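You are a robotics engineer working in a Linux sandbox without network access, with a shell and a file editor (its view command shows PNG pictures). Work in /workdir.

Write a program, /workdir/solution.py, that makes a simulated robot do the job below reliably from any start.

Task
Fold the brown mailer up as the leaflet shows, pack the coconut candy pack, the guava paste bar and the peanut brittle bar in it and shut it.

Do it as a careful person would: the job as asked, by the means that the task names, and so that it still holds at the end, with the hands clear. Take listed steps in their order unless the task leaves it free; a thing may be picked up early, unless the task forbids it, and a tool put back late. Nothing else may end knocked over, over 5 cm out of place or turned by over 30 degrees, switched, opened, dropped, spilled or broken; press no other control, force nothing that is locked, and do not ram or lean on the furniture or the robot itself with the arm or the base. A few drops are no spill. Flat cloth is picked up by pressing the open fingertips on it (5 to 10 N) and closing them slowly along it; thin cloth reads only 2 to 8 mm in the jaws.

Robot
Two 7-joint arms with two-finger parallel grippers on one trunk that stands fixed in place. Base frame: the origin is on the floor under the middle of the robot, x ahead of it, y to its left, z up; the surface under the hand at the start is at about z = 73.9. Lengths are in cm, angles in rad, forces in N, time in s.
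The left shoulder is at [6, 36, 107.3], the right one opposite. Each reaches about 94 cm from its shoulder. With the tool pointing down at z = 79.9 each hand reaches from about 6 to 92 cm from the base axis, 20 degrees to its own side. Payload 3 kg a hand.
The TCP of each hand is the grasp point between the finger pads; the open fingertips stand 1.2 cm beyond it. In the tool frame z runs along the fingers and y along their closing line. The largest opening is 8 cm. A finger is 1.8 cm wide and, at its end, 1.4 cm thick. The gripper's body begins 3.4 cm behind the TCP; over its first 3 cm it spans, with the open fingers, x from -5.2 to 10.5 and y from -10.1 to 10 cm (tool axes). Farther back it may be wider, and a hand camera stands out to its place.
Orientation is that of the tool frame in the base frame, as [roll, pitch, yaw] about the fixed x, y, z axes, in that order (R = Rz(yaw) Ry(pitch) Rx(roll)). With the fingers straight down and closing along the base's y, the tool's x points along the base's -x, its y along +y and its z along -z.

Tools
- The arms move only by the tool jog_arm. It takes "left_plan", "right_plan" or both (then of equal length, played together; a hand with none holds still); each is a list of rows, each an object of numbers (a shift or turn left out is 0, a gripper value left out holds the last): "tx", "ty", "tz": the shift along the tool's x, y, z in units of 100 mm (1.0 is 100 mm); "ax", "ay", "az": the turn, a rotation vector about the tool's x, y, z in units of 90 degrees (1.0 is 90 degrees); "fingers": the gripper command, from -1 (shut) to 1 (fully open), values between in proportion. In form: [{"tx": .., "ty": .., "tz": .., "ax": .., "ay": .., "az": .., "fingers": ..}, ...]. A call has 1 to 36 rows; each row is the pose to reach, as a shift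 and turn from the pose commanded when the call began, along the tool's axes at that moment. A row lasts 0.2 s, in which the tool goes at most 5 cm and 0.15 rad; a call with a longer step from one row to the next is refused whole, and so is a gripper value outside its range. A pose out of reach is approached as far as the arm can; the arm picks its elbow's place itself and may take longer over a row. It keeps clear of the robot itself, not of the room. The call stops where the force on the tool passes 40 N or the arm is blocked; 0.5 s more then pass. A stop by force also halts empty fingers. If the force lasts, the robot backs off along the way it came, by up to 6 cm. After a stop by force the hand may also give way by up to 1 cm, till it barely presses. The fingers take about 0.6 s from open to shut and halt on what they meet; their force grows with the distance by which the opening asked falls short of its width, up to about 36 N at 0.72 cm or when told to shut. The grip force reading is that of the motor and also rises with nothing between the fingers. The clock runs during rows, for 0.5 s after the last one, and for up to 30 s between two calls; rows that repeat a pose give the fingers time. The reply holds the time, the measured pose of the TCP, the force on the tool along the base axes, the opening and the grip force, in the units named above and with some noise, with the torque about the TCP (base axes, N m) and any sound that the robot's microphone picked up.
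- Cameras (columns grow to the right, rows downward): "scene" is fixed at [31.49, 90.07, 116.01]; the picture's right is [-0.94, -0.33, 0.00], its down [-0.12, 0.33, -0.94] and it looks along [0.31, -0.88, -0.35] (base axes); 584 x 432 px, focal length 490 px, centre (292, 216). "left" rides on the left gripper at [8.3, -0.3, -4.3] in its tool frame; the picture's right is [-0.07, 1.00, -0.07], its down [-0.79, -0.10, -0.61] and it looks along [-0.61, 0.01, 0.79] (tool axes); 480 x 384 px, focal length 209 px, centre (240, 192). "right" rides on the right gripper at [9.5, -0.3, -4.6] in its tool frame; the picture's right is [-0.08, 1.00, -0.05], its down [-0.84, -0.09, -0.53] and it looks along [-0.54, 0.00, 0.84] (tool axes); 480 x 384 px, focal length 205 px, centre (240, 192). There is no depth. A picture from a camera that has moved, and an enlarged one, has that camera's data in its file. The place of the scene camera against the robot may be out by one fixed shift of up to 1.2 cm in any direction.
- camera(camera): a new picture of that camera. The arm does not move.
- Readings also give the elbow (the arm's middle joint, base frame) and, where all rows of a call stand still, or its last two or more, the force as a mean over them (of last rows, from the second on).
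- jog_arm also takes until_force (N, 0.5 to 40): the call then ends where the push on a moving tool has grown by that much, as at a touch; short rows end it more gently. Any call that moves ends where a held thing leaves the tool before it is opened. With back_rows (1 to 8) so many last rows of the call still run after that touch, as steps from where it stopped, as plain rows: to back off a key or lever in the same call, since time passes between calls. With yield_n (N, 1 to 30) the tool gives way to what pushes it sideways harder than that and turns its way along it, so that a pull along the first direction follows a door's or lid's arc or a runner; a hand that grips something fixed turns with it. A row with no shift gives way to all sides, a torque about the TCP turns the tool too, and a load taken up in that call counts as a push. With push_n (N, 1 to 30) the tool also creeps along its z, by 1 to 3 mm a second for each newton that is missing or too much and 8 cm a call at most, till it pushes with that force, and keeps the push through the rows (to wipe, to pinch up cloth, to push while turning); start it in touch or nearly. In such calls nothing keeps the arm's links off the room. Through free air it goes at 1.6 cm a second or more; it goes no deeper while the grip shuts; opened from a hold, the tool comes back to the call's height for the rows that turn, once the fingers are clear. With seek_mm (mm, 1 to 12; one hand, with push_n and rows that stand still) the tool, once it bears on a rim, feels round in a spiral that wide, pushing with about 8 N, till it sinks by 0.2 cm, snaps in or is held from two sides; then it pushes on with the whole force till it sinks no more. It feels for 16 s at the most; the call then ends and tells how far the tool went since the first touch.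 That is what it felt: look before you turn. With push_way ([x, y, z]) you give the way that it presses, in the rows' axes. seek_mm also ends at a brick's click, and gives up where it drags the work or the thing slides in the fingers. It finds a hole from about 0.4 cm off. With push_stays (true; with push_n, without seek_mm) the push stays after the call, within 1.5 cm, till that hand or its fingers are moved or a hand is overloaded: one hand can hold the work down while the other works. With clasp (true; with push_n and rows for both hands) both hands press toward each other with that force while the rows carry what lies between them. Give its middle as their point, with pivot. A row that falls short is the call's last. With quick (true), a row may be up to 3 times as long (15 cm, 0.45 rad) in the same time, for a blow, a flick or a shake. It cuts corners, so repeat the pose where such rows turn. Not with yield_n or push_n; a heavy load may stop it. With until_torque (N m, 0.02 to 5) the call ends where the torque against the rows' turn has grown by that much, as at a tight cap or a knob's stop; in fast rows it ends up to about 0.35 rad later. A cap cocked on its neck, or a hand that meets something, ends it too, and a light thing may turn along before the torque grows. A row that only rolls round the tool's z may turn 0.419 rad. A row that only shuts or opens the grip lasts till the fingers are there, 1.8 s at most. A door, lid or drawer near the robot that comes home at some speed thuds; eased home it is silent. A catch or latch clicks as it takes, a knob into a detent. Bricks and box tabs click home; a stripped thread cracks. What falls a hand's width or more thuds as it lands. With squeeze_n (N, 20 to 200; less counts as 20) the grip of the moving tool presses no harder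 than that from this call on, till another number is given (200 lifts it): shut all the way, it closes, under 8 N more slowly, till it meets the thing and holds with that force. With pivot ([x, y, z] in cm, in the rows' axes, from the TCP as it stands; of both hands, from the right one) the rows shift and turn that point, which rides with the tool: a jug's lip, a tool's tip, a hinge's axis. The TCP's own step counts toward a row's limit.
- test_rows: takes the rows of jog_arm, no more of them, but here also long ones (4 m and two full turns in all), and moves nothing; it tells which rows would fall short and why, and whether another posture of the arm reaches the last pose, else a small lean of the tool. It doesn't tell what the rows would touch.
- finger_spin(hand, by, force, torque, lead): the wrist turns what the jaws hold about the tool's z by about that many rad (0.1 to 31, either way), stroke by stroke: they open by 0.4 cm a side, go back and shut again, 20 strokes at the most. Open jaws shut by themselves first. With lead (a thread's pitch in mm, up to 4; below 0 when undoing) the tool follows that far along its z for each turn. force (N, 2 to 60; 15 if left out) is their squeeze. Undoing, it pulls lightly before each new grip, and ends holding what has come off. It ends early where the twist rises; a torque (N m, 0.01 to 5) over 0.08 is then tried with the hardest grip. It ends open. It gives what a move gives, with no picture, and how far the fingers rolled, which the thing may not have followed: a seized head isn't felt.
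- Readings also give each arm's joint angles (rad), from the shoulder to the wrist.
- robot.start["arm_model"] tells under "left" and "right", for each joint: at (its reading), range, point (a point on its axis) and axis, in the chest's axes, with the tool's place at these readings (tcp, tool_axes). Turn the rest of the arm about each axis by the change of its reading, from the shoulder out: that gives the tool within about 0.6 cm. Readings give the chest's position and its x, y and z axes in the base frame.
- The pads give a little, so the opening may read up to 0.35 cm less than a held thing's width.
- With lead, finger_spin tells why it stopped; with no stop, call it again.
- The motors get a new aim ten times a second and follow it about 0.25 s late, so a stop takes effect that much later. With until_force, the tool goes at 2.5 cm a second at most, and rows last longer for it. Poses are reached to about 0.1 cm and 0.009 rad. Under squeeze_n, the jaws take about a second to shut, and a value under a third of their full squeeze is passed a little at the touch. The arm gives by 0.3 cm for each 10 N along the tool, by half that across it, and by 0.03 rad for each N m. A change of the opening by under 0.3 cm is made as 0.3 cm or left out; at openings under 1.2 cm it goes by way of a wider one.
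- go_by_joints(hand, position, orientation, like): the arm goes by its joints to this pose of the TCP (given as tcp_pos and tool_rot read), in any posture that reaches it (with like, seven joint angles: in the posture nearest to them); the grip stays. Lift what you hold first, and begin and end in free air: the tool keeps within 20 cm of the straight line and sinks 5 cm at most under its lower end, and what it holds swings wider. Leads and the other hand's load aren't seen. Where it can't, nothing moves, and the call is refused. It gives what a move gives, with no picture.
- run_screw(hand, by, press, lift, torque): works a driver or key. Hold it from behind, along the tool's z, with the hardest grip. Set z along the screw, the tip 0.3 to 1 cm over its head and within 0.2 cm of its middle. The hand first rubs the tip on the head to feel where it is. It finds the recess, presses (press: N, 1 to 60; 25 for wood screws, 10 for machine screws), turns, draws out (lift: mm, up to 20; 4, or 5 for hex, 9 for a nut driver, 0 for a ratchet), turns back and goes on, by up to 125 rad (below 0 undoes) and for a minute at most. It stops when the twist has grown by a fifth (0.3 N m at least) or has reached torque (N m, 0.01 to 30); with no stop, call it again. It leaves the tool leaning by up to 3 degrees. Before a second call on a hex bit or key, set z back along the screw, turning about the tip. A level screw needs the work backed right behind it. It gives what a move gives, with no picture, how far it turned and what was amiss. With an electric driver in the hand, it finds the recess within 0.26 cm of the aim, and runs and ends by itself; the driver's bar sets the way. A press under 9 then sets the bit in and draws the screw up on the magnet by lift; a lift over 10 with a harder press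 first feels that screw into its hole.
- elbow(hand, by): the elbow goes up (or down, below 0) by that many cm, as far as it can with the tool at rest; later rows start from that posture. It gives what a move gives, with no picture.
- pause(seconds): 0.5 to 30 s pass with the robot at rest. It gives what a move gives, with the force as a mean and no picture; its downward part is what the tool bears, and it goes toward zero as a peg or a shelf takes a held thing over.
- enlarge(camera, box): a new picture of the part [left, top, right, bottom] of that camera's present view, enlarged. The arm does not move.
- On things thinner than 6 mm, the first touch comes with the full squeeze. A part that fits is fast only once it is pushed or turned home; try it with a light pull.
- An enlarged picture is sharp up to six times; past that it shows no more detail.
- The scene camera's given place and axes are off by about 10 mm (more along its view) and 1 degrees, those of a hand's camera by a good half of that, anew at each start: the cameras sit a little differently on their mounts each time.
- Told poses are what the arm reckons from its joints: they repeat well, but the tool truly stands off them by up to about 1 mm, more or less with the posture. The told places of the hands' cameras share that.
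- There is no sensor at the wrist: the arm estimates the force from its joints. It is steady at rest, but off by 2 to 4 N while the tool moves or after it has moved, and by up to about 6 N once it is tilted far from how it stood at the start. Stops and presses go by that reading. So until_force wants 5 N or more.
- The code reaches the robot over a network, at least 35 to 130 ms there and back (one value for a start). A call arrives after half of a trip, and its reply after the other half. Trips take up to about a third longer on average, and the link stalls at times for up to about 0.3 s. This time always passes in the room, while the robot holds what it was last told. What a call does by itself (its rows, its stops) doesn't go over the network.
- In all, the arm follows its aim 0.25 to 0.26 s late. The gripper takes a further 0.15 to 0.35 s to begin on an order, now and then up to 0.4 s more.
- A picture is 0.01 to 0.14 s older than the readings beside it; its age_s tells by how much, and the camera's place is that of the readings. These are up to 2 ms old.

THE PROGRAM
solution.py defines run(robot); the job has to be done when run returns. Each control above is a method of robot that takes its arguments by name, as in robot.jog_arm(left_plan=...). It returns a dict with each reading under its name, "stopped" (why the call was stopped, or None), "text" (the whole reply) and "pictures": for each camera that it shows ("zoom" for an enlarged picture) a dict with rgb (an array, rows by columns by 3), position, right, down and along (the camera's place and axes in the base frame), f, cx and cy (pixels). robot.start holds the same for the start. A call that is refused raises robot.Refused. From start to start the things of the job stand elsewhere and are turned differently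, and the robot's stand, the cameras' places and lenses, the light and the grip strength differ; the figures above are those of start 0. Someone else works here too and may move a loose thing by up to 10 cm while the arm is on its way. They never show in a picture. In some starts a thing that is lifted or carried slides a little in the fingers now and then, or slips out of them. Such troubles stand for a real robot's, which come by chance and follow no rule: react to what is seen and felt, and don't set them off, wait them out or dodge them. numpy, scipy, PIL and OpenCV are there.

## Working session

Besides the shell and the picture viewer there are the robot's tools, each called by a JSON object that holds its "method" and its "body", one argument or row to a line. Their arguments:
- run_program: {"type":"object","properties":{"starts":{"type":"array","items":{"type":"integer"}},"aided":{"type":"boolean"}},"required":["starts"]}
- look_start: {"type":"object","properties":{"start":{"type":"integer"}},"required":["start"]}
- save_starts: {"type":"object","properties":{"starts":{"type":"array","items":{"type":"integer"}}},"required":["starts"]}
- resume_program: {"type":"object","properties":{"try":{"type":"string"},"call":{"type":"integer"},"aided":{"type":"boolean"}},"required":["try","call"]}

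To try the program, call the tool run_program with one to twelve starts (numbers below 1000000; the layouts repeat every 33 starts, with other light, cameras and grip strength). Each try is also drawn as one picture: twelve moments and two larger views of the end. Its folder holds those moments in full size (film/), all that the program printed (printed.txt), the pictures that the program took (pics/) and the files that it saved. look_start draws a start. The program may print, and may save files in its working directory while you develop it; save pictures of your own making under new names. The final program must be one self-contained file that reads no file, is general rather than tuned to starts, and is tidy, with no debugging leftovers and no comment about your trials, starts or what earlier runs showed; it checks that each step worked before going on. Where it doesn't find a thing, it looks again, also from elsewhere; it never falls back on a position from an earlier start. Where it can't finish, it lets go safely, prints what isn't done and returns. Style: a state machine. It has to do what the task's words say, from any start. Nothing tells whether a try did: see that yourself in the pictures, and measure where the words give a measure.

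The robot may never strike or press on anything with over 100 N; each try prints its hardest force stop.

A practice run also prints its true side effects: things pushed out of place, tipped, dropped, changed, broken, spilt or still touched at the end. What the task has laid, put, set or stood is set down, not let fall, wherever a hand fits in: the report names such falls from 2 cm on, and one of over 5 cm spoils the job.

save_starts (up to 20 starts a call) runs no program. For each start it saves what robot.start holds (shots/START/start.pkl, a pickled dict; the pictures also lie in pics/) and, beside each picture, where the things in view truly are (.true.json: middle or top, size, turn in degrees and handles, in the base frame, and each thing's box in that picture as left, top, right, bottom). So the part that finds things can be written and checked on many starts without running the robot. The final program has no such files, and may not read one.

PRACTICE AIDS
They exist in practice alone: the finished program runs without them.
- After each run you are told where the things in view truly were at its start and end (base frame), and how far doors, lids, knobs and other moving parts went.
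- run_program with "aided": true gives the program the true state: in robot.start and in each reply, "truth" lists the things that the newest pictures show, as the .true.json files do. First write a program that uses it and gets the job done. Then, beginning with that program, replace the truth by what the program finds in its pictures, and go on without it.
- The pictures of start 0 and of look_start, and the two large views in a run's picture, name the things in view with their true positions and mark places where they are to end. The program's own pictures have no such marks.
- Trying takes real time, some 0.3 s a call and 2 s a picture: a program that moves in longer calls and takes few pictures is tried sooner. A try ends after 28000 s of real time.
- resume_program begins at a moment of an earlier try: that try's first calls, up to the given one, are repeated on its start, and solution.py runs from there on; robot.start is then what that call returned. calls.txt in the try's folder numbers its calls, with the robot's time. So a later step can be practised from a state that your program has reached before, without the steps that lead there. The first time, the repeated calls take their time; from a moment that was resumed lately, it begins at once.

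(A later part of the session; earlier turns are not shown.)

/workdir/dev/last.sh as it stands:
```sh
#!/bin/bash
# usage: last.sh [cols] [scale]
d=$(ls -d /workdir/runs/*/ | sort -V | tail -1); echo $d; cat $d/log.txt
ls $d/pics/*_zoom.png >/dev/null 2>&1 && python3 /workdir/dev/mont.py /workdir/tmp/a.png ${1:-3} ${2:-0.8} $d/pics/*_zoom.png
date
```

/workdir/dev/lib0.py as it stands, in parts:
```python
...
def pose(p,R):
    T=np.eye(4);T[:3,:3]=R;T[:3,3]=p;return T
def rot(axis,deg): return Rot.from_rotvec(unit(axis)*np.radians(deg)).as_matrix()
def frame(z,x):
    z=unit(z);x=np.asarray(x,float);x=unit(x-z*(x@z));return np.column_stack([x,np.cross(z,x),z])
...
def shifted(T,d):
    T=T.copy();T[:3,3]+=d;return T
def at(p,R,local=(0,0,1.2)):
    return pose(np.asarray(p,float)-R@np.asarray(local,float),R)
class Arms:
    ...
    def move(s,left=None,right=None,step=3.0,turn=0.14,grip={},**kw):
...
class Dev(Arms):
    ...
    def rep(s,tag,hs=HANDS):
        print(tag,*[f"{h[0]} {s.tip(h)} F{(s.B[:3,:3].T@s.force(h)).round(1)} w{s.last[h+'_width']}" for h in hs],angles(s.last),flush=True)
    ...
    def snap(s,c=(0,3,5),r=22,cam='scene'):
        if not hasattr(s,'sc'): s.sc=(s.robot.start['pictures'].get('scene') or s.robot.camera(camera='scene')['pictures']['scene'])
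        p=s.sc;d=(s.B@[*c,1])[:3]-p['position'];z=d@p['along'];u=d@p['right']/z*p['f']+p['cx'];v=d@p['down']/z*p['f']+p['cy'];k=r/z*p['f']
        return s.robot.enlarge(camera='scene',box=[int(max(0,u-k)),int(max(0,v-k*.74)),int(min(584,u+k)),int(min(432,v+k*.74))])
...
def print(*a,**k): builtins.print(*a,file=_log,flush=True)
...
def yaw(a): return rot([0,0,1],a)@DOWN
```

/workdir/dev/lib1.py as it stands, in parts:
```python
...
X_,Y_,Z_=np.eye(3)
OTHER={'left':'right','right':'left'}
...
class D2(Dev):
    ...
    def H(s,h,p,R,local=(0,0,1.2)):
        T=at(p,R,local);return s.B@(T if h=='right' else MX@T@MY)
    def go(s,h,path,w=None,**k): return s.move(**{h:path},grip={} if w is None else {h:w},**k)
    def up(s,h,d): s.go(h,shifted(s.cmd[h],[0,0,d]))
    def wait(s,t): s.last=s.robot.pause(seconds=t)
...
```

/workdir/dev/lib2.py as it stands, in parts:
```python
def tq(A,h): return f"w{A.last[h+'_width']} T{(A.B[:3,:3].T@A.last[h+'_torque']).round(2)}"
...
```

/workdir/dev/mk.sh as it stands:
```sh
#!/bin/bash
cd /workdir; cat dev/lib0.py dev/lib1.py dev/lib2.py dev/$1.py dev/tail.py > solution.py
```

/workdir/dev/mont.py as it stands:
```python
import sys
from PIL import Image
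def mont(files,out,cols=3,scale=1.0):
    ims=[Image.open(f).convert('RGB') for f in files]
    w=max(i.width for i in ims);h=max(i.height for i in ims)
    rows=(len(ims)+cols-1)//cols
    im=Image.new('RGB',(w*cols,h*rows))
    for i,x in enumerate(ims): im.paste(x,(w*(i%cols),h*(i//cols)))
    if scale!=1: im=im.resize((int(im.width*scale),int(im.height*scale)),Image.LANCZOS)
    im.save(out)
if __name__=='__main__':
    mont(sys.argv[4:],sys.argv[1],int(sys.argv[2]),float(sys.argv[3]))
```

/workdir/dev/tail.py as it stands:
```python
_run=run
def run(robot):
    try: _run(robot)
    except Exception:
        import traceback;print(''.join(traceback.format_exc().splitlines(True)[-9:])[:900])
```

```bash
cd /workdir; tail -4 runs/035_start0/calls.txt; cat >> dev/lib2.py <<'EOF'
def fear(A,h,a,r=3.3,z=4.6,off=0):
    t=np.radians(a);d=np.array([np.cos(t),np.sin(t)]);n=np.array([d[1],-d[0]])
    return A.H(h,[*([9.49,-5.65]+r*d+(1.02+off)*n),z],yaw(a))
def frontear(A,h,amax=165,hold=6):
    A.go(h,[fear(A,h,0,z=12,off=1.2),fear(A,h,0,off=1.2)],0)
    A.go(h,[fear(A,h,a) for a in range(0,121,15)]);A.rep('120')
    for a in range(135,amax+1,15): A.go(h,fear(A,h,a));A.rep(f'fe {a}')
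    A.wait(hold);A.go(h,[fear(A,h,a) for a in range(amax-15,59,-15)]+[fear(A,h,60,z=12)]);A.rep('rest',[])
def backear(A,h,hold=6):
    R=rot(Y_,70)@yaw(-90)
    S=lambda x,y,z:A.H(h,[x,y,z],R)
    A.go(h,[A.H(h,[24,0,14],yaw(0)),A.H(h,[22,5,10],rot(Y_,35)@yaw(-60)),S(19,10.3,6),S(16,10.3,3.6),S(13.2,10.3,3.6)],0);A.rep('behind');A.snap((8,6,5),18)
    for p in ((13,7,3.6),(12.3,4.5,3.6),(11,3,3.7),(9.6,2.3,3.8),(8,2.5,3.8),(6.8,3,3.8),(6,3.8,3.8)):
        A.go(h,S(*p),step=1);A.rep('be',[h])
    A.snap((8,6,5),18);A.wait(hold);A.go(h,[S(9.6,2.3,3.8),S(16,2.3,4),S(20,2,10)]);A.rep('rest',[])
EOF
cat > dev/e18.py <<'EOF'
def run(robot):
    A=D2(robot,73.885)
    A.go('left',shifted(A.cmd['left'],[0,0,-.5]));A.rep('s')
    frontear(A,'right');backear(A,'right')
EOF
dev/mk.sh e18
```

```text
36 67.1 s camera
37 67.2 s enlarge
38 70.7 s pause
39 91.3 s pause
```

{"method": "resume_program", "body": {
  "try": "035_start0",
  "call": 38,
  "aided": true
}}

```text
start 0: the program ran to its end; ended at 114 s after 21 calls; force stops 0; side effects: sweets box front is still touched; picture: runs/036_start0/film.png
truly, at the start (base frame, cm): brown mailer middle [54.9, -8.9, 74.0], turned -126.0 degrees; coconut candy pack middle [55.5, -48.6, 74.7]; brown mailer inside top [55.2, -9.1, 74.2], turned -126.0 degrees; guava paste bar middle [36.4, -34.7, 74.7], turned 133.0 degrees; peanut brittle bar middle [47.3, 25.6, 74.6], turned -139.0 degrees; brown mailer left front ear middle [54.4, 6.3, 74.0], turned to -0.0 degrees (shut 90.0, open 0.0); brown mailer front wall middle [47.3, -3.4, 74.0], turned to 0.0 degrees (shut 90.0, open 0.0); brown mailer left outer wall middle [62.8, 2.2, 74.0], turned to -0.0 degrees (shut 90.0, open 0.0); brown mailer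 left wall top middle [65.2, 5.5, 74.0], turned to 0.0 degrees (shut 90.0, open 0.0); brown mailer left inner wall middle [67.6, 8.8, 74.0], turned to 0.0 degrees (shut 90.0, open 0.0); brown mailer right front ear middle [40.4, -13.2, 74.0], turned to -0.0 degrees (shut 90.0, open 0.0); brown mailer right inner wall middle [42.2, -26.5, 74.0], turned to 0.0 degrees (shut 90.0, open 0.0); brown mailer right wall top middle [44.6, -23.2, 74.0], turned to 0.0 degrees (shut 90.0, open 0.0); brown mailer right back ear middle [55.4, -24.0, 74.0], turned to 0.0 degrees (shut 90.0, open 0.0); brown mailer left back ear middle [69.4, -4.5, 74.0], turned to 0.0 degrees (shut 90.0, open 0.0); brown mailer right outer wall middle [47.0, -19.9, 74.0], turned to -0.0 degrees (shut 90.0, open 0.0)
truly, at the end (base frame, cm): brown mailer middle [42.0, -4.3, 74.0], turned -91.0 degrees; brown mailer inside top [42.4, -4.3, 74.2], turned -91.0 degrees; peanut brittle bar middle [46.8, 26.1, 74.6], turned -147.0 degrees; brown mailer left front ear middle [36.6, 7.8, 77.6], turned to 0.3 degrees (shut 90.0, open 0.0); brown mailer front wall middle [36.4, -4.2, 77.8], turned to 89.7 degrees (shut 90.0, open 0.0); brown mailer right inner wall middle [41.7, -26.0, 74.2], turned to 0.2 degrees (shut 90.0, open 0.0); brown mailer left outer wall middle [42.2, 9.3, 74.0], turned to 0.3 degrees (shut 90.0, open 0.0); brown mailer right wall top middle [41.8, -22.0, 74.1], turned to 1.0 degrees (shut 90.0, open 0.0); brown mailer right lid wing middle [47.8, -14.9, 87.1], turned to 49.4 degrees (shut 90.0, open 0.0); brown mailer right outer wall middle [41.8, -17.9, 74.0], turned to 0.3 degrees (shut 90.0, open 0.0); brown mailer left back ear middle [48.6, 7.7, 77.6], turned to 0.0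 degrees (shut 90.0, open 0.0); brown mailer left wall top middle [42.3, 13.4, 74.1], turned to -0.0 degrees (shut 90.0, open 0.0); brown mailer right back ear middle [45.8, -13.5, 78.1], turned to 96.8 degrees (shut 90.0, open 0.0); brown mailer back wall middle [48.5, -4.4, 77.7], turned to 78.2 degrees (shut 90.0, open 0.0); brown mailer right front ear middle [38.8, -13.5, 77.7], turned to 96.1 degrees (shut 90.0, open 0.0); brown mailer left lid wing middle [50.2, 7.1, 86.7], turned to -0.2 degrees (shut 90.0, open 0.0)
truly, parts that move: brown mailer left front ear turns from 90 (shut) to 0 (open) degrees: -0 at the start, -0 to 0.3 on the way, 0.3 at the end; brown mailer front wall turns from 90 (shut) to 0 (open) degrees: 0 at the start, -46.5 to 91.5 on the way, 89.7 at the end; brown mailer left outer wall turns from 90 (shut) to 0 (open) degrees: -0 at the start, -1.5 to 0.6 on the way, 0.3 at the end; brown mailer left wall top turns from 90 (shut) to 0 (open) degrees: 0 at the start, 0 to 0 on the way, -0 at the end; brown mailer left inner wall turns from 90 (shut) to 0 (open) degrees: 0 at the start, 0 to 0 on the way, 0 at the end; brown mailer right front ear turns from 90 (shut) to 0 (open) degrees: -0 at the start, -0 to 163.7 on the way, 96.1 at the end; brown mailer right inner wall turns from 90 (shut) to 0 (open) degrees: 0 at the start, 0 to 0.2 on the way, 0.2 at the end; brown mailer right wall top turns from 90 (shut) to 0 (open) degrees: 0 at the start, 0 to 1.2 on the way, 1 at the end
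```

```bash
cd /workdir; bash dev/last.sh 2 0.8
```

```text
/workdir/runs/036_start0/
s l[-7.3 -5.7  5.1]F[-1 -1 14] r[30.1  5.  20.1]F[-1 -1 -2] BW=64 FW=90 lid=2 RLW=1 | [-0.  0. -0.] 0.0 t0
120 l[-7.3 -5.7  5.1]F[-2  0 12] r[ 8.7 -2.3  4.6]F[ 5  0 -1] RFE=122 | [-0.   0.1 -0. ] 0.4 t0
fe 135 l[-7.3 -5.7  5.1]F[-3 -1 13] r[ 7.8 -2.6  4.6]F[ 2  0 -1] RFE=136 | [-0.  0. -0.] 0.1 t0
fe 150 l[-7.3 -5.7  5.1]F[-3 -1 13] r[ 7.1 -3.2  4.7]F[ 2  1 -3] RFE=149 | [-0. -0. -0.] -0.2 t0
fe 165 l[-7.3 -5.7  5.1]F[-3 -1 13] r[ 6.5 -3.8  4.6]F[ 1  1 -2] RFE=164 | [ 0. -0. -0.] -0.2 t0
rest RFE=96 | [-0. -0. -0.] -0.1 t0
behind l[-7.3 -5.7  5. ]F[-1  0  9] r[13.1 10.3  3.6]F[ 2 -1  0] | [-0.  0. -0.] -0.0 t0
be r[13.   7.   3.6]F[3 1 1] BW=83 RBE=11 | [-0. -0. -0.] 0.0 t0
be r[12.5  4.6  3.6]F[6 2 0] BW=95 RBE=33 RLW=4 | [ 0.1 -0.2  0.1] -0.9 t0
be r[11.4  3.2  3.7]F[12  6  2] BW=93 FW=91 RBE=58 RLW=15 ROW=-1 | [ 0.  -0.4  0.2] -1.7 t1
be r[9.7 2.3 3.8]F[7 1 1] RBE=92 RLW=36 ROW=0 | [-0.1 -0.3  0.1] -0.7 t1
be r[8.3 2.5 3.8]F[11  0 -1] RBE=127 RLW=52 | [-0.3  0.   0.1] 1.1 t1
be r[6.9 3.  3.9]F[ 8 -2  0] BW=91 lid=3 RBE=151 RLW=73 | [-0.4  0.1 -0. ] 1.4 t0
be r[6.  3.7 3.9]F[ 4 -3  2] BW=87 RBE=164 RLW=86 | [-0.4  0.1 -0. ] 1.5 t0
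rest BW=78 FW=90 RBE=97 RLW=49 | [-0.1  0.1 -0. ] 0.4 t0
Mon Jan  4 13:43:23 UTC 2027
```

View /workdir/tmp/a.png

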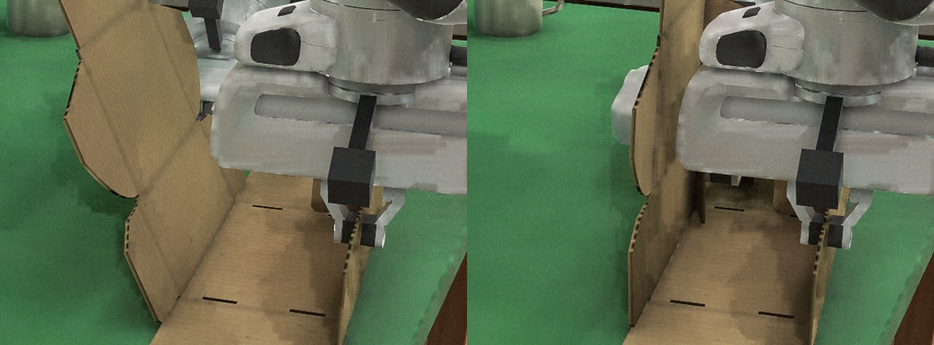

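```bash
cd /workdir; python3 - <<'EOF'
s=open('dev/lib2.py').read()
s=s[:s.index('def frontear')]+'''def frontear(A,h,amax=150,hold=5):
    A.go(h,[fear(A,h,0,z=12,off=1.2),fear(A,h,0,off=1.2)]+[fear(A,h,a) for a in range(0,amax+1,15)],0);A.rep('fe',[])
    A.wait(hold);A.go(h,[fear(A,h,a) for a in range(amax-15,59,-15)]+[fear(A,h,60,z=12)]);A.rep('rest',[])
def backear(A,h,hold=5):
    R=rot(X_,10)@rot(Y_,75)@yaw(-90)
    S=lambda x,y,z:A.H(h,[x,y,z],R)
    A.go(h,[A.H(h,[24,0,14],yaw(0)),A.H(h,[22,5,10],rot(Y_,35)@yaw(-60)),S(19,10.6,6),S(16,10.6,4.3),S(13.2,10.6,4.3)],0)
    A.go(h,[S(*p,4.3) for p in ((13,7),(12.5,4.3),(11.2,2.8),(9.6,2.2),(8,2.3),(6.9,2.8))],step=1);A.rep('be',[h])
    A.wait(hold);A.go(h,[S(9.6,2.2,4.3),S(16,2.2,4.5),S(20,2,10)],step=1.5);A.rep('rest',[])
def about(A,T,p,axis,deg):
    R=rot(axis,deg);return A.B@pose(np.array(p)-R@p,R)@np.linalg.inv(A.B)@T
def side(A,h):
    o=OTHER[h];sg=1 if h=='right' else -1;T0=A.cmd[o]
    S=lambda x,z,t,w=0:A.H(h,[x,0,z],rot(Y_,t)@yaw(0),(0,w/2+1.33,1.2))
    A.go(h,[A.H(h,[24,0,12],rot(Y_,45)@yaw(-45)),S(27.5,6.5,50)],0)
    A.go(o,about(A,shifted(T0,[0,0,.4]),[-9.82*sg,0,0],Y_,-13.5*sg),turn=.05);A.rep('rolled')
    A.go(h,[S(23.2,6.5,50)],step=1);A.rep('under',[h])
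    A.move(**{o:T0,h:S(22,7,50)},turn=.05);A.rep('down');A.snap((10,0,8),18)
    for p in ((19,9.8,50),(14,10.4,50),(9.8,10.6,45),(7.2,10.2,25),(5.2,8.8,5)):
        A.go(h,S(*p),step=1);A.rep('s',[h])
    A.snap((10,0,8),18)
def roll(A,h):
    G=lambda xo,w,z:A.H(h,[xo-w/2,0,z],yaw(0))
    for w in (2,4,5.6): A.go(h,G(5.6+w,w,8.6),w)
    A.rep('open',[h])
    A.go(h,[G(10.8,5.6,7),G(10.3,5.6,5),G(10.3,5.6,3.8)],step=.8);A.rep('down',[h]);A.snap((10,0,8),18)
    for w in (4,2.8,2,1.4,1.0,.6):
        A.go(h,G(10.0 if w>.9 else 9.8,w,3.8),w);A.rep(f'w{w} '+tq(A,h),[h])
    A.snap((10,0,8),18)
'''
open('dev/lib2.py','w').write(s)
EOF
cat > dev/e18.py <<'EOF'
def run(robot):
    A=D2(robot,73.885)
    A.go('left',shifted(A.cmd['left'],[0,0,-.5]));A.rep('s')
    frontear(A,'right');backear(A,'right');side(A,'right');roll(A,'right')
EOF
dev/mk.sh e18
```

```text
(no output)
```

{"method": "resume_program", "body": {
  "try": "035_start0",
  "call": 38,
  "aided": true
}}

```text
start 0: the program ran to its end; ended at 135 s after 32 calls; force stops 0; side effects: sweets box front is still touched; picture: runs/037_start0/film.png
truly, at the start (base frame, cm): brown mailer middle [54.9, -8.9, 74.0], turned -126.0 degrees; coconut candy pack middle [55.5, -48.6, 74.7]; brown mailer inside top [55.2, -9.1, 74.2], turned -126.0 degrees; guava paste bar middle [36.4, -34.7, 74.7], turned 133.0 degrees; peanut brittle bar middle [47.3, 25.6, 74.6], turned -139.0 degrees; brown mailer left front ear middle [54.4, 6.3, 74.0], turned to -0.0 degrees (shut 90.0, open 0.0); brown mailer front wall middle [47.3, -3.4, 74.0], turned to 0.0 degrees (shut 90.0, open 0.0); brown mailer left outer wall middle [62.8, 2.2, 74.0], turned to -0.0 degrees (shut 90.0, open 0.0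); brown mailer left wall top middle [65.2, 5.5, 74.0], turned to 0.0 degrees (shut 90.0, open 0.0); brown mailer left inner wall middle [67.6, 8.8, 74.0], turned to 0.0 degrees (shut 90.0, open 0.0); brown mailer right front ear middle [40.4, -13.2, 74.0], turned to -0.0 degrees (shut 90.0, open 0.0); brown mailer right inner wall middle [42.2, -26.5, 74.0], turned to 0.0 degrees (shut 90.0, open 0.0); brown mailer right wall top middle [44.6, -23.2, 74.0], turned to 0.0 degrees (shut 90.0, open 0.0); brown mailer right back ear middle [55.4, -24.0, 74.0], turned to 0.0 degrees (shut 90.0, open 0.0); brown mailer left back ear middle [69.4, -4.5, 74.0], turned to 0.0 degrees (shut 90.0, open 0.0); brown mailer right outer wall middle [47.0, -19.9, 74.0], turned to -0.0 degrees (shut 90.0, open 0.0)
truly, at the end (base frame, cm): brown mailer middle [42.0, -4.4, 74.0], turned -91.0 degrees; coconut candy pack middle [55.5, -48.6, 74.7]; brown mailer inside top [42.4, -4.4, 74.2], turned -91.0 degrees; guava paste bar middle [36.3, -34.3, 74.7], turned 134.0 degrees; peanut brittle bar middle [46.6, 26.4, 74.6], turned -152.0 degrees; brown mailer right front ear middle [38.6, -13.9, 77.7], turned to 87.8 degrees (shut 90.0, open 0.0); brown mailer right back ear middle [46.1, -15.0, 78.1], turned to 66.5 degrees (shut 90.0, open 0.0); brown mailer left front ear middle [36.6, 7.8, 77.6], turned to 0.3 degrees (shut 90.0, open 0.0); brown mailer right outer wall middle [41.7, -18.0, 74.0], turned to -0.0 degrees (shut 90.0, open 0.0); brown mailer front wall middle [36.3, -4.2, 77.8], turned to 89.5 degrees (shut 90.0, open 0.0); brown mailer right wall top middle [41.6, -22.0, 74.0], turned to 0.8 degrees (shut 90.0, open 0.0); brown mailer left outer wall middle [42.3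, 9.2, 74.0], turned to 0.2 degrees (shut 90.0, open 0.0); brown mailer back wall middle [48.6, -4.5, 77.7], turned to 75.0 degrees (shut 90.0, open 0.0); brown mailer right lid wing middle [50.5, -16.1, 86.6], turned to 1.3 degrees (shut 90.0, open 0.0); brown mailer right inner wall middle [41.5, -26.1, 74.1], turned to 0.1 degrees (shut 90.0, open 0.0); brown mailer left wall top middle [42.4, 13.3, 74.1], turned to 1.1 degrees (shut 90.0, open 0.0)
truly, parts that move: brown mailer left front ear turns from 90 (shut) to 0 (open) degrees: -0 at the start, -0 to 0.3 on the way, 0.3 at the end; brown mailer front wall turns from 90 (shut) to 0 (open) degrees: 0 at the start, 0 to 91.9 on the way, 89.5 at the end; brown mailer left outer wall turns from 90 (shut) to 0 (open) degrees: -0 at the start, -0 to 2.4 on the way, 0.2 at the end; brown mailer left wall top turns from 90 (shut) to 0 (open) degrees: 0 at the start, 0 to 3.2 on the way, 1.1 at the end; brown mailer left inner wall turns from 90 (shut) to 0 (open) degrees: 0 at the start, 0 to 0 on the way, 0 at the end; brown mailer right front ear turns from 90 (shut) to 0 (open) degrees: -0 at the start, -0 to 149.8 on the way, 87.8 at the end; brown mailer right inner wall turns from 90 (shut) to 0 (open) degrees: 0 at the start, 0 to 0.1 on the way, 0.1 at the end; brown mailer right wall top turns from 90 (shut) to 0 (open) degrees: 0 at the start, 0 to 0.9 on the way, 0.8 at the end
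```

```bash
cd /workdir; bash dev/last.sh 2 0.7
```

```text
/workdir/runs/037_start0/
s l[-7.3 -5.7  5.1]F[-2 -1 13] r[30.1  5.  20.1]F[-1 -1 -2] BW=64 FW=90 lid=2 RLW=1 | [-0.  0. -0.] 0.1 t0
fe RFE=150 | [-0. -0. -0.] -0.0 t0
rest RFE=87 | [-0. -0. -0.] 0.0 t0
be r[7.8 3.2 4.3]F[25  5  4] BW=93 FW=92 RBE=113 | [-0.8 -0.1 -0. ] 2.8 t0
rest FW=90 RBE=67 | [-0.1 -0.  -0. ] 0.5 t0
rolled l[-8.6 -5.8  5.7]F[ 1 -1  4] r[28.3 -0.1  5.5]F[ 1  1 -1] BW=77 LOW=2 LWT=3 | [-1.1 -0.   1.4] 0.2 t6
under r[24.1 -0.1  5.5]F[ 4 -1  0] | [-1.1  0.   1.4] 0.2 t6
down l[-7.3 -5.7  5. ]F[-3 -2  6] r[22.8 -0.   6. ]F[ 2 -1 -1] BW=75 LOW=0 LWT=1 | [-0. -0. -0.] 0.2 t0
s r[19.8 -0.   8.8]F[ 0  0 -1] | [-0.  0. -0.] 0.2 t0
s r[14.8 -0.   9.4]F[ 2 -1 -1] | [-0.1  0.  -0. ] 0.1 t0
s r[10.7  0.   9.7]F[ 1  0 -1] | [-0.1  0.  -0. ] 0.1 t0
s r[8.4 0.  9.6]F[ 0  2 -2] | [-0.1  0.  -0. ] 0.0 t0
s r[6.5 0.  8.7]F[-1  0 -2] | [-0.1 -0.  -0. ] -0.1 t0
open r[ 8.3 -0.   8.6]F[-3 -1 -2] | [-0.1  0.  -0. ] 0.0 t0
down r[7.5 0.  3.8]F[ 1 -3 -1] | [-0.1  0.  -0. ] 0.0 t0
w4 w4.01 T[ 0.08  0.16 -0.04] r[ 8.  -0.   3.8]F[ 0 -2 -2] | [-0.1  0.  -0. ] 0.0 t0
w2.8 w2.81 T[-0.05 -0.05  0.02] r[8.6 0.  3.8]F[-1 -2 -1] | [-0.1  0.  -0. ] 0.0 t0
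w2 w1.99 T[-0.05 -0.07  0.  ] r[ 8.9 -0.   3.9]F[-1 -2 -2] | [-0.1  0.  -0. ] 0.0 t0
w1.4 w1.39 T[-0.09 -0.01  0.06] r[ 9.3 -0.   3.8]F[-1 -1 -2] | [-0.  0. -0.] 0.1 t0
w1.0 w1.01 T[ 0.04 -0.11  0.12] r[ 9.5 -0.   3.8]F[-1 -2 -2] | [-0.  0. -0.] 0.1 t0
w0.6 w0.6 T[ 0.05 -0.15  0.15] r[ 9.5 -0.   3.8]F[-1 -2 -1] | [-0.  0. -0.] 0.1 t0
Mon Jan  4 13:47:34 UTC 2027
```

```bash
cd /workdir; python3 - <<'EOF'
s=open('dev/lib2.py').read()
a=s.index("    A.go(h,[S(*p,4.3)");b=s.index('def about')
s=s[:a]+'''    A.go(h,[S(*p,4.3) for p in ((13,7),(12.5,4.3),(11.3,2.5),(9.8,1.6))],step=1);A.rep('be',[h])
    A.go(h,[S(*p,4.3) for p in ((9.2,2.3),(8,2.7),(7,3.6))],step=1);A.rep('be',[h])
    A.wait(hold);A.go(h,[S(8,2.5,4.3),S(9.6,2,4.3),S(16,2,4.5),S(20,2,10)],step=1.5);A.rep('rest',[])
'''+s[b:]
a=s.index("    A.go(h,[A.H(h,[24,0,12]");b=s.index('    for p in ((19,9.8')
s=s[:a]+'''    U=lambda x,z:A.H(h,[x,-3.6,z],rot(Y_,50)@yaw(-90),(.86,0,1.2))
    A.go(h,[U(27,9),U(27,2.3)],0)
    A.go(o,shifted(T0,[0,0,5]),step=1);A.rep('lifted')
    A.go(h,[U(23.4,2.3)],step=1);A.rep('under',[h])
    A.move(**{o:T0,h:U(22.8,4.5)},step=1);A.rep('down');A.snap((10,0,8),18)
    A.go(h,[U(21,7.5),U(18.8,9.8)],step=1);A.rep('up',[h])
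'''+s[b:]
s=s.replace('(19,9.8,50)','(18,10,50)')
open('dev/lib2.py','w').write(s)
EOF
cat > dev/e18.py <<'EOF'
def run(robot):
    A=D2(robot,73.885)
    A.cmd['left'][2,3]-=.45
    backear(A,'right');side(A,'right');roll(A,'right')
EOF
dev/mk.sh e18; sed -n 38,44p runs/037_start0/calls.txt
```

```text
38 70.7 s pause
39 71.5 s jog_arm
40 79.3 s jog_arm
41 84.9 s pause
42 88.5 s jog_arm
43 94.2 s jog_arm
44 97.8 s jog_arm
```

{"method": "resume_program", "body": {
  "try": "037_start0",
  "call": 42,
  "aided": true
}}

```text
start 0: the program ran to its end; ended at 110 s after 6 calls; force stops 1, the hardest at 40 N; side effects: sweets box front is still touched; sweets guava is still touched; picture: runs/038_start0/film.png
truly, at the start (base frame, cm): brown mailer middle [54.9, -8.9, 74.0], turned -126.0 degrees; coconut candy pack middle [55.5, -48.6, 74.7]; brown mailer inside top [55.2, -9.1, 74.2], turned -126.0 degrees; guava paste bar middle [36.4, -34.7, 74.7], turned 133.0 degrees; peanut brittle bar middle [47.3, 25.6, 74.6], turned -139.0 degrees; brown mailer left front ear middle [54.4, 6.3, 74.0], turned to -0.0 degrees (shut 90.0, open 0.0); brown mailer front wall middle [47.3, -3.4, 74.0], turned to 0.0 degrees (shut 90.0, open 0.0); brown mailer left outer wall middle [62.8, 2.2, 74.0], turned to -0.0 degrees (shut 90.0, open 0.0); brown mailer left wall top middle [65.2, 5.5, 74.0], turned to 0.0 degrees (shut 90.0, open 0.0); brown mailer left inner wall middle [67.6, 8.8, 74.0], turned to 0.0 degrees (shut 90.0, open 0.0); brown mailer right front ear middle [40.4, -13.2, 74.0], turned to -0.0 degrees (shut 90.0, open 0.0); brown mailer right inner wall middle [42.2, -26.5, 74.0], turned to 0.0 degrees (shut 90.0, open 0.0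); brown mailer right wall top middle [44.6, -23.2, 74.0], turned to 0.0 degrees (shut 90.0, open 0.0); brown mailer right back ear middle [55.4, -24.0, 74.0], turned to 0.0 degrees (shut 90.0, open 0.0); brown mailer left back ear middle [69.4, -4.5, 74.0], turned to 0.0 degrees (shut 90.0, open 0.0); brown mailer right outer wall middle [47.0, -19.9, 74.0], turned to -0.0 degrees (shut 90.0, open 0.0)
truly, at the end (base frame, cm): brown mailer middle [41.9, -4.3, 74.0], turned -91.0 degrees; coconut candy pack middle [55.5, -48.6, 74.7]; brown mailer inside top [42.3, -4.3, 74.2], turned -91.0 degrees; guava paste bar middle [36.5, -34.7, 74.7], turned 133.0 degrees; peanut brittle bar middle [46.9, 25.9, 74.6], turned -145.0 degrees; brown mailer left front ear middle [36.5, 7.9, 77.7], turned to 0.3 degrees (shut 90.0, open 0.0); brown mailer front wall middle [36.2, -4.1, 77.8], turned to 89.5 degrees (shut 90.0, open 0.0); brown mailer right inner wall middle [41.4, -26.0, 74.1], turned to 0.1 degrees (shut 90.0, open 0.0); brown mailer left outer wall middle [42.2, 9.3, 74.1], turned to 0.1 degrees (shut 90.0, open 0.0); brown mailer right wall top middle [41.5, -21.9, 74.0], turned to 0.9 degrees (shut 90.0, open 0.0); brown mailer left wall top middle [42.3, 13.4, 74.1], turned to -0.0 degrees (shut 90.0, open 0.0); brown mailer left back ear middle [48.9, 7.6, 77.5], turned to 0.0 degrees (shut 90.0, open 0.0); brown mailer back wall middle [48.7, -4.4, 77.6], turned to 72.3 degrees (shut 90.0, open 0.0); brown mailer right outer wall middle [41.6, -17.9, 74.0], turned to 0.0 degrees (shut 90.0, open 0.0); brown mailer left inner wall middle [42.4, 17.4, 74.1], turned to 0.0 degrees (shut 90.0, open 0.0); brown mailer left lid wing middle [51.6, 7.0, 86.4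], turned to 0.1 degrees (shut 90.0, open 0.0)
truly, parts that move: brown mailer left front ear turns from 90 (shut) to 0 (open) degrees: -0 at the start, -0 to 0.3 on the way, 0.3 at the end; brown mailer front wall turns from 90 (shut) to 0 (open) degrees: 0 at the start, 0 to 90.6 on the way, 89.5 at the end; brown mailer left outer wall turns from 90 (shut) to 0 (open) degrees: -0 at the start, -0 to 0.2 on the way, 0.1 at the end; brown mailer left wall top turns from 90 (shut) to 0 (open) degrees: 0 at the start, 0 to 0 on the way, -0 at the end; brown mailer left inner wall turns from 90 (shut) to 0 (open) degrees: 0 at the start, 0 to 0 on the way, 0 at the end; brown mailer right front ear turns from 90 (shut) to 0 (open) degrees: -0 at the start, -0 to 149.8 on the way, 86.6 at the end; brown mailer right inner wall turns from 90 (shut) to 0 (open) degrees: 0 at the start, 0 to 0.1 on the way, 0.1 at the end; brown mailer right wall top turns from 90 (shut) to 0 (open) degrees: 0 at the start, 0 to 0.9 on the way, 0.9 at the end
```

```bash
cd /workdir; bash dev/last.sh 2 0.7
```

```text
/workdir/runs/038_start0/
be r[9.8 1.6 4.4]F[6 0 2] BW=92 FW=91 RBE=90 RFE=87 RLW=1 | [-0.1 -0.3 -0. ] -0.5 t0
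be r[7.1 3.5 4.4]F[ 4 -1  1] BW=74 lid=2 RBE=144 | [-0.2 -0.1 -0. ] 0.5 t0
rest RBE=84 | [-0.1 -0.1 -0. ] 0.4 t0
   STOP stopped in row 7 (right hand): the force on the tool passed its limit at 40 N (the readings are from after the stop); the commanded pose is now the measured one []
    A.go(h,[U(27,9),U(27,2.3)],0)
    ~~~~^^^^^^^^^^^^^^^^^^^^^^^^^
  File "solution.py", line 109, in go
    def go(s,h,path,w=None,**k): return s.move(**{h:path},grip={} if w is None else {h:w},**k)
                                        ~~~~~~^^^^^^^^^^^^^^^^^^^^^^^^^^^^^^^^^^^^^^^^^^^^^^^^
  File "solution.py", line 53, in move
    if 'until_force' not in kw and 'push_n' not in kw: raise RuntimeError('stopped')
                                                       ^^^^^^^^^^^^^^^^^^^^^^^^^^^^^
RuntimeError: stopped

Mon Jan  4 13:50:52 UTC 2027
```

```bash
cd /workdir; python3 - <<'EOF'
s=open('dev/lib2.py').read()
s=s.replace("rot(Y_,50)@yaw(-90),(.86","rot(Y_,45)@yaw(-90),(.86").replace("U(27,2.3)","U(27,2.7)").replace("U(23.4,2.3)","U(23.5,2.7)").replace("[0,0,5]),step=1","[0,0,6]),step=1")
open('dev/lib2.py','w').write(s)
EOF
cat > dev/e18.py <<'EOF'
def run(robot):
    A=D2(robot,73.885)
    A.cmd['left'][2,3]-=.45
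    side(A,'right');roll(A,'right')
EOF
dev/mk.sh e18; tail -3 runs/038_start0/calls.txt
```

```text
46 104.2 s pause
47 107.4 s jog_arm
48 109.6 s jog_arm
```

{"method": "resume_program", "body": {
  "try": "038_start0",
  "call": 47,
  "aided": true
}}

```text
start 0: the program ran to its end; ended at 110 s after 1 calls; force stops 1, the hardest at 40 N; side effects: sweets box front is still touched; picture: runs/039_start0/film.png
truly, at the start (base frame, cm): brown mailer middle [54.9, -8.9, 74.0], turned -126.0 degrees; coconut candy pack middle [55.5, -48.6, 74.7]; brown mailer inside top [55.2, -9.1, 74.2], turned -126.0 degrees; guava paste bar middle [36.4, -34.7, 74.7], turned 133.0 degrees; peanut brittle bar middle [47.3, 25.6, 74.6], turned -139.0 degrees; brown mailer left front ear middle [54.4, 6.3, 74.0], turned to -0.0 degrees (shut 90.0, open 0.0); brown mailer front wall middle [47.3, -3.4, 74.0], turned to 0.0 degrees (shut 90.0, open 0.0); brown mailer left outer wall middle [62.8, 2.2, 74.0], turned to -0.0 degrees (shut 90.0, open 0.0); brown mailer left wall top middle [65.2, 5.5, 74.0], turned to 0.0 degrees (shut 90.0, open 0.0); brown mailer left inner wall middle [67.6, 8.8, 74.0], turned to 0.0 degrees (shut 90.0, open 0.0); brown mailer right front ear middle [40.4, -13.2, 74.0], turned to -0.0 degrees (shut 90.0, open 0.0); brown mailer right inner wall middle [42.2, -26.5, 74.0], turned to 0.0 degrees (shut 90.0, open 0.0); brown mailer right wall top middle [44.6, -23.2, 74.0], turned to 0.0 degrees (shut 90.0, open 0.0); brown mailer right back ear middle [55.4, -24.0, 74.0], turned to 0.0 degrees (shut 90.0, open 0.0); brown mailer left back ear middle [69.4, -4.5, 74.0], turned to 0.0 degrees (shut 90.0, open 0.0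); brown mailer right outer wall middle [47.0, -19.9, 74.0], turned to -0.0 degrees (shut 90.0, open 0.0)
truly, at the end (base frame, cm): brown mailer middle [41.9, -4.3, 74.0], turned -91.0 degrees; coconut candy pack middle [55.5, -48.6, 74.7]; brown mailer inside top [42.3, -4.3, 74.2], turned -91.0 degrees; guava paste bar middle [36.4, -34.7, 74.7], turned 133.0 degrees; peanut brittle bar middle [46.9, 25.9, 74.6], turned -145.0 degrees; brown mailer left front ear middle [36.5, 7.9, 77.7], turned to 0.3 degrees (shut 90.0, open 0.0); brown mailer front wall middle [36.3, -4.2, 77.8], turned to 89.6 degrees (shut 90.0, open 0.0); brown mailer right inner wall middle [41.4, -26.0, 74.1], turned to 0.1 degrees (shut 90.0, open 0.0); brown mailer left outer wall middle [42.2, 9.3, 74.0], turned to 0.1 degrees (shut 90.0, open 0.0); brown mailer right wall top middle [41.5, -22.0, 74.1], turned to 0.9 degrees (shut 90.0, open 0.0); brown mailer left wall top middle [42.3, 13.4, 74.1], turned to -0.0 degrees (shut 90.0, open 0.0); brown mailer left back ear middle [48.9, 7.6, 77.5], turned to 0.0 degrees (shut 90.0, open 0.0); brown mailer back wall middle [48.7, -4.4, 77.6], turned to 72.3 degrees (shut 90.0, open 0.0); brown mailer right outer wall middle [41.6, -17.9, 74.0], turned to 0.0 degrees (shut 90.0, open 0.0); brown mailer left inner wall middle [42.4, 17.4, 74.1], turned to 0.0 degrees (shut 90.0, open 0.0); brown mailer left lid wing middle [51.6, 7.0, 86.4], turned to 0.1 degrees (shut 90.0, open 0.0)
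truly, parts that move: brown mailer left front ear turns from 90 (shut) to 0 (open) degrees: -0 at the start, -0 to 0.3 on the way, 0.3 at the end; brown mailer front wall turns from 90 (shut) to 0 (open) degrees: 0 at the start, 0 to 90.6 on the way, 89.6 at the end; brown mailer left outer wall turns from 90 (shut) to 0 (open) degrees: -0 at the start, -0 to 0.2 on the way, 0.1 at the end; brown mailer left wall top turns from 90 (shut) to 0 (open) degrees: 0 at the start, 0 to 0 on the way, -0 at the end; brown mailer left inner wall turns from 90 (shut) to 0 (open) degrees: 0 at the start, 0 to 0 on the way, 0 at the end; brown mailer right front ear turns from 90 (shut) to 0 (open) degrees: -0 at the start, -0 to 149.8 on the way, 86.6 at the end; brown mailer right inner wall turns from 90 (shut) to 0 (open) degrees: 0 at the start, 0 to 0.1 on the way, 0.1 at the end; brown mailer right wall top turns from 90 (shut) to 0 (open) degrees: 0 at the start, 0 to 0.9 on the way, 0.9 at the end
```

```bash
cd /workdir; bash dev/last.sh 2 0.7
```

```text
/workdir/runs/039_start0/
   STOP stopped in row 7 (right hand): the force on the tool passed its limit at 40 N (the readings are from after the stop); the commanded pose is now the measured one []
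    A.go(h,[U(27,9),U(27,2.7)],0)
    ~~~~^^^^^^^^^^^^^^^^^^^^^^^^^
  File "solution.py", line 109, in go
    def go(s,h,path,w=None,**k): return s.move(**{h:path},grip={} if w is None else {h:w},**k)
                                        ~~~~~~^^^^^^^^^^^^^^^^^^^^^^^^^^^^^^^^^^^^^^^^^^^^^^^^
  File "solution.py", line 53, in move
    if 'until_force' not in kw and 'push_n' not in kw: raise RuntimeError('stopped')
                                                       ^^^^^^^^^^^^^^^^^^^^^^^^^^^^^
RuntimeError: stopped

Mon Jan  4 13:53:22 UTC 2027
```

```bash
cd /workdir; cat >> dev/lib2.py <<'EOF'
def park(A,h,c,ang,to,ang2):
    z=A.B[2,3]
    W=lambda p,a,dz:at([*p,z+dz],rot(Z_,a)@frame([0,0,-1],[-1,0,0]))
    A.go(h,[shifted(A.cmd[h],[0,-6 if h=='right' else 6,4]),W(c,ang,8),W(c,ang,.4)],7.5);A.go(h,[A.cmd[h]],0);print('w',A.last[h+'_width'])
    A.go(h,[W(c,ang,4),W(to,ang2,4),W(to,ang2,.45)]);A.go(h,[A.cmd[h]],7.5);A.go(h,W(to,ang2,10))
EOF
cat > dev/e18.py <<'EOF'
def run(robot):
    A=D2(robot,73.885)
    A.cmd['left'][2,3]-=.45
    park(A,'right',(36.4,-34.7),-47,(40,-48),0)
    side(A,'right');roll(A,'right')
EOF
dev/mk.sh e18
```

```text
(no output)
```

{"method": "resume_program", "body": {
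  "try": "038_start0",
  "call": 47,
  "aided": true
}}

```text
start 0: the program ran to its end; ended at 152 s after 30 calls; force stops 0; side effects: sweets box front is still touched; sweets box right side is still touched; sweets box right inner is still touched; picture: runs/040_start0/film.png
truly, at the start (base frame, cm): brown mailer middle [54.9, -8.9, 74.0], turned -126.0 degrees; coconut candy pack middle [55.5, -48.6, 74.7]; brown mailer inside top [55.2, -9.1, 74.2], turned -126.0 degrees; guava paste bar middle [36.4, -34.7, 74.7], turned 133.0 degrees; peanut brittle bar middle [47.3, 25.6, 74.6], turned -139.0 degrees; brown mailer left front ear middle [54.4, 6.3, 74.0], turned to -0.0 degrees (shut 90.0, open 0.0); brown mailer front wall middle [47.3, -3.4, 74.0], turned to 0.0 degrees (shut 90.0, open 0.0); brown mailer left outer wall middle [62.8, 2.2, 74.0], turned to -0.0 degrees (shut 90.0, open 0.0); brown mailer left wall top middle [65.2, 5.5, 74.0], turned to 0.0 degrees (shut 90.0, open 0.0); brown mailer left inner wall middle [67.6, 8.8, 74.0], turned to 0.0 degrees (shut 90.0, open 0.0); brown mailer right front ear middle [40.4, -13.2, 74.0], turned to -0.0 degrees (shut 90.0, open 0.0); brown mailer right inner wall middle [42.2, -26.5, 74.0], turned to 0.0 degrees (shut 90.0, open 0.0); brown mailer right wall top middle [44.6, -23.2, 74.0], turned to 0.0 degrees (shut 90.0, open 0.0); brown mailer right back ear middle [55.4, -24.0, 74.0], turned to 0.0 degrees (shut 90.0, open 0.0); brown mailer left back ear middle [69.4, -4.5, 74.0], turned to 0.0 degrees (shut 90.0, open 0.0); brown mailer right outer wall middle [47.0, -19.9, 74.0], turned to -0.0 degrees (shut 90.0, open 0.0)
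truly, at the end (base frame, cm): brown mailer middle [41.9, -4.6, 74.0], turned -92.0 degrees; coconut candy pack middle [55.5, -48.6, 74.7]; brown mailer inside top [42.3, -4.6, 74.2], turned -92.0 degrees; guava paste bar middle [40.0, -48.1, 74.7], turned 180.0 degrees; peanut brittle bar middle [46.9, 26.0, 74.6], turned -146.0 degrees; brown mailer right inner wall middle [41.7, -13.0, 78.4], turned to 115.9 degrees (shut 90.0, open 0.0); brown mailer right outer wall middle [41.7, -14.5, 77.8], turned to 89.7 degrees (shut 90.0, open 0.0); brown mailer right wall top middle [41.7, -14.2, 81.8], turned to 49.8 degrees (shut 90.0, open 0.0); brown mailer right front ear middle [38.5, -14.0, 77.7], turned to 89.5 degrees (shut 90.0, open 0.0); brown mailer right back ear middle [46.4, -14.3, 78.3], turned to 89.4 degrees (shut 90.0, open 0.0); brown mailer left front ear middle [36.6, 7.6, 77.6], turned to 0.3 degrees (shut 90.0, open 0.0); brown mailer front wall middle [36.2, -4.5, 77.8], turned to 89.1 degrees (shut 90.0, open 0.0); brown mailer left outer wall middle [42.3, 9.0, 74.1], turned to 0.3 degrees (shut 90.0, open 0.0); brown mailer back wall middle [49.1, -4.8, 77.5], turned to 67.0 degrees (shut 90.0, open 0.0); brown mailer right lid wing middle [52.1, -16.4, 86.0], turned to 1.2 degrees (shut 90.0, open 0.0); brown mailer left wall top middle [42.5, 13.1, 74.1], turned to -0.0 degrees (shut 90.0, open 0.0)
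truly, parts that move: brown mailer left front ear turns from 90 (shut) to 0 (open) degrees: -0 at the start, -0 to 0.3 on the way, 0.3 at the end; brown mailer front wall turns from 90 (shut) to 0 (open) degrees: 0 at the start, 0 to 90.1 on the way, 89.1 at the end; brown mailer left outer wall turns from 90 (shut) to 0 (open) degrees: -0 at the start, -0 to 0.4 on the way, 0.3 at the end; brown mailer left wall top turns from 90 (shut) to 0 (open) degrees: 0 at the start, 0 to 0 on the way, -0 at the end; brown mailer left inner wall turns from 90 (shut) to 0 (open) degrees: 0 at the start, 0 to 0 on the way, -0 at the end; brown mailer right front ear turns from 90 (shut) to 0 (open) degrees: -0 at the start, -0 to 90.2 on the way, 89.5 at the end; brown mailer right inner wall turns from 90 (shut) to 0 (open) degrees: 0 at the start, 0 to 116.2 on the way, 115.9 at the end; brown mailer right wall top turns from 90 (shut) to 0 (open) degrees: 0 at the start, 0 to 49.8 on the way, 49.8 at the end
```

```bash
cd /workdir; bash dev/last.sh 2 0.7
```

```text
/workdir/runs/040_start0/
w 4.2
lifted l[-7.3 -5.6 10.7]F[-1 -1  0] r[27.6 -3.6  2.1]F[ 1 -1  1] BW=68 FW=60 lid=2 RBE=84 RFE=87 | [ 0.  -0.7  2.9] -0.3 t30
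under r[24.1 -3.5  2.1]F[ 3 -2 -1] ROW=3 | [ 0.  -0.8  2.9] -0.3 t30
down l[-7.2 -5.6  5. ]F[-3 -1 10] r[23.5 -3.5  3.9]F[ 3 -2 -1] FW=90 ROW=15 | [ 0.   0.1 -0. ] -0.0 t0
up r[19.4 -3.5  9.2]F[ 2 -2 -3] RLW=1 ROW=41 | [ 0.1  0.1 -0. ] -0.1 t0
s r[18.9  0.   9. ]F[ 1 -5 -1] ROW=46 | [ 0.   0.2 -0. ] 0.2 t0
s r[14.9  0.   9.4]F[ 3 -2  0] ROW=65 | [ 0.   0.2 -0. ] 0.2 t0
s r[10.8  0.   9.7]F[ 2 -1 -3] RBE=89 RFE=89 ROW=89 | [ 0.   0.1 -0. ] 0.0 t0
s r[8.5 0.1 9.7]F[ 5 -1 -2] RBE=92 ROW=90 | [-0.   0.2 -0. ] 0.4 t0
s r[6.6 0.1 8.7]F[ 3 -2  1] RBE=96 | [ 0.   0.2 -0. ] 0.2 t0
open r[8.4 0.1 8.7]F[-1 -1 -1] RBE=98 | [ 0.   0.1 -0. ] 0.0 t0
down r[7.6 0.  3.9]F[ 0 -2  2] RBE=92 ROW=89 | [ 0.   0.1 -0. ] 0.0 t0
w4 w4.03 T[-0.3   0.13  0.2 ] r[8.  0.1 3.8]F[1 1 1] RIW=85 | [ 0.1  0.1 -0. ] -0.3 t0
w2.8 w2.78 T[-0.2   0.11  0.1 ] r[8.7 0.  3.9]F[3 2 2] RBE=89 RIW=102 | [ 0.1  0.1 -0. ] -0.4 t0
w2 w2.38 T[-0.02  0.28  0.04] r[9.  0.  3.9]F[-3 -1  0] RIW=109 | [ 0.2  0.1 -0. ] -0.4 t0
w1.4 w1.99 T[-0.04 -0.15 -0.2 ] r[9.2 0.  3.9]F[-5  0 -1] RIW=115 | [ 0.3  0.1 -0. ] -0.5 t0
w1.0 w1.82 T[-0.06  0.03 -0.14] r[ 9.3 -0.   3.9]F[-9 -1 -2] RIW=116 | [ 0.3  0.1 -0. ] -0.5 t0
w0.6 w1.82 T[-0.08  0.01 -0.12] r[ 9.3 -0.   3.9]F[-8 -1 -1] | [ 0.3  0.1 -0. ] -0.5 t0
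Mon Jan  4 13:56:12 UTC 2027
```

View /workdir/tmp/a.png

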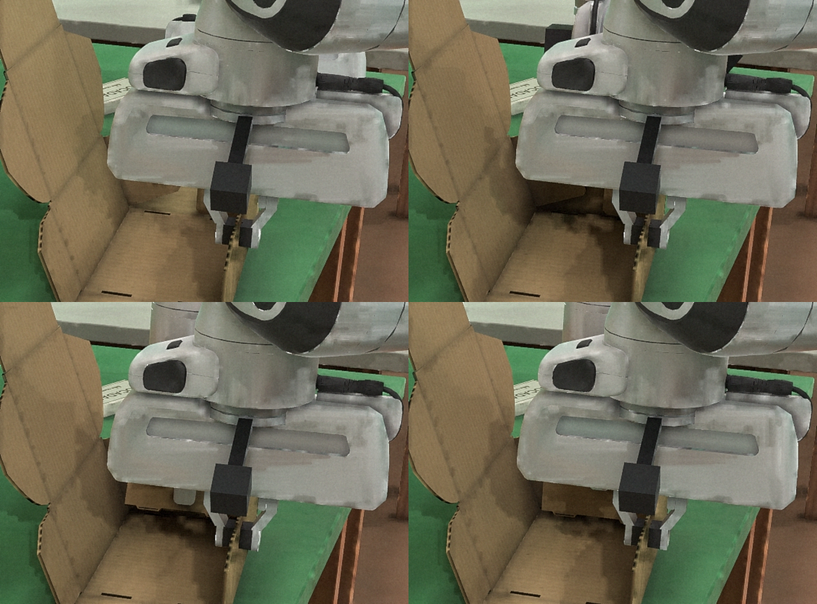

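```bash
cd /workdir; python3 - <<'EOF'
s=open('dev/lib2.py').read()
s=s.replace(";A.snap((10,0,8),18)","").replace("    A.snap((10,0,8),18)\n","")
s=s.replace("""    for p in ((18,10,50),(14,10.4,50),(9.8,10.6,45),(7.2,10.2,25),(5.2,8.8,5)):
        A.go(h,S(*p),step=1);A.rep('s',[h])""","""    A.go(h,[S(*p) for p in ((18,10,50),(14,10.4,50),(9.8,10.6,45),(7.2,10.2,25),(5.2,8.8,5))],step=1);A.rep('s',[h])""")
s=s.replace(";A.rep('lifted')","").replace(";A.rep('under',[h])","").replace(";A.rep('down')","")
open('dev/lib2.py','w').write(s)
EOF
cat > dev/e18.py <<'EOF'
def run(robot):
    A=D2(robot,73.885)
    A.cmd['left'][2,3]-=.45
    park(A,'right',(36.4,-34.7),-47,(40,-48),0)
    side(A,'right');roll(A,'right');print(A.last['text'][-300:])
    A.go('right',[A.cmd['right']],5);A.rep('open',[]);A.up('right',8);A.wait(3);A.rep('free',[]);A.snap((8,0,4),10);robot.camera(camera='left')
EOF
dev/mk.sh e18
```

```text
(no output)
```

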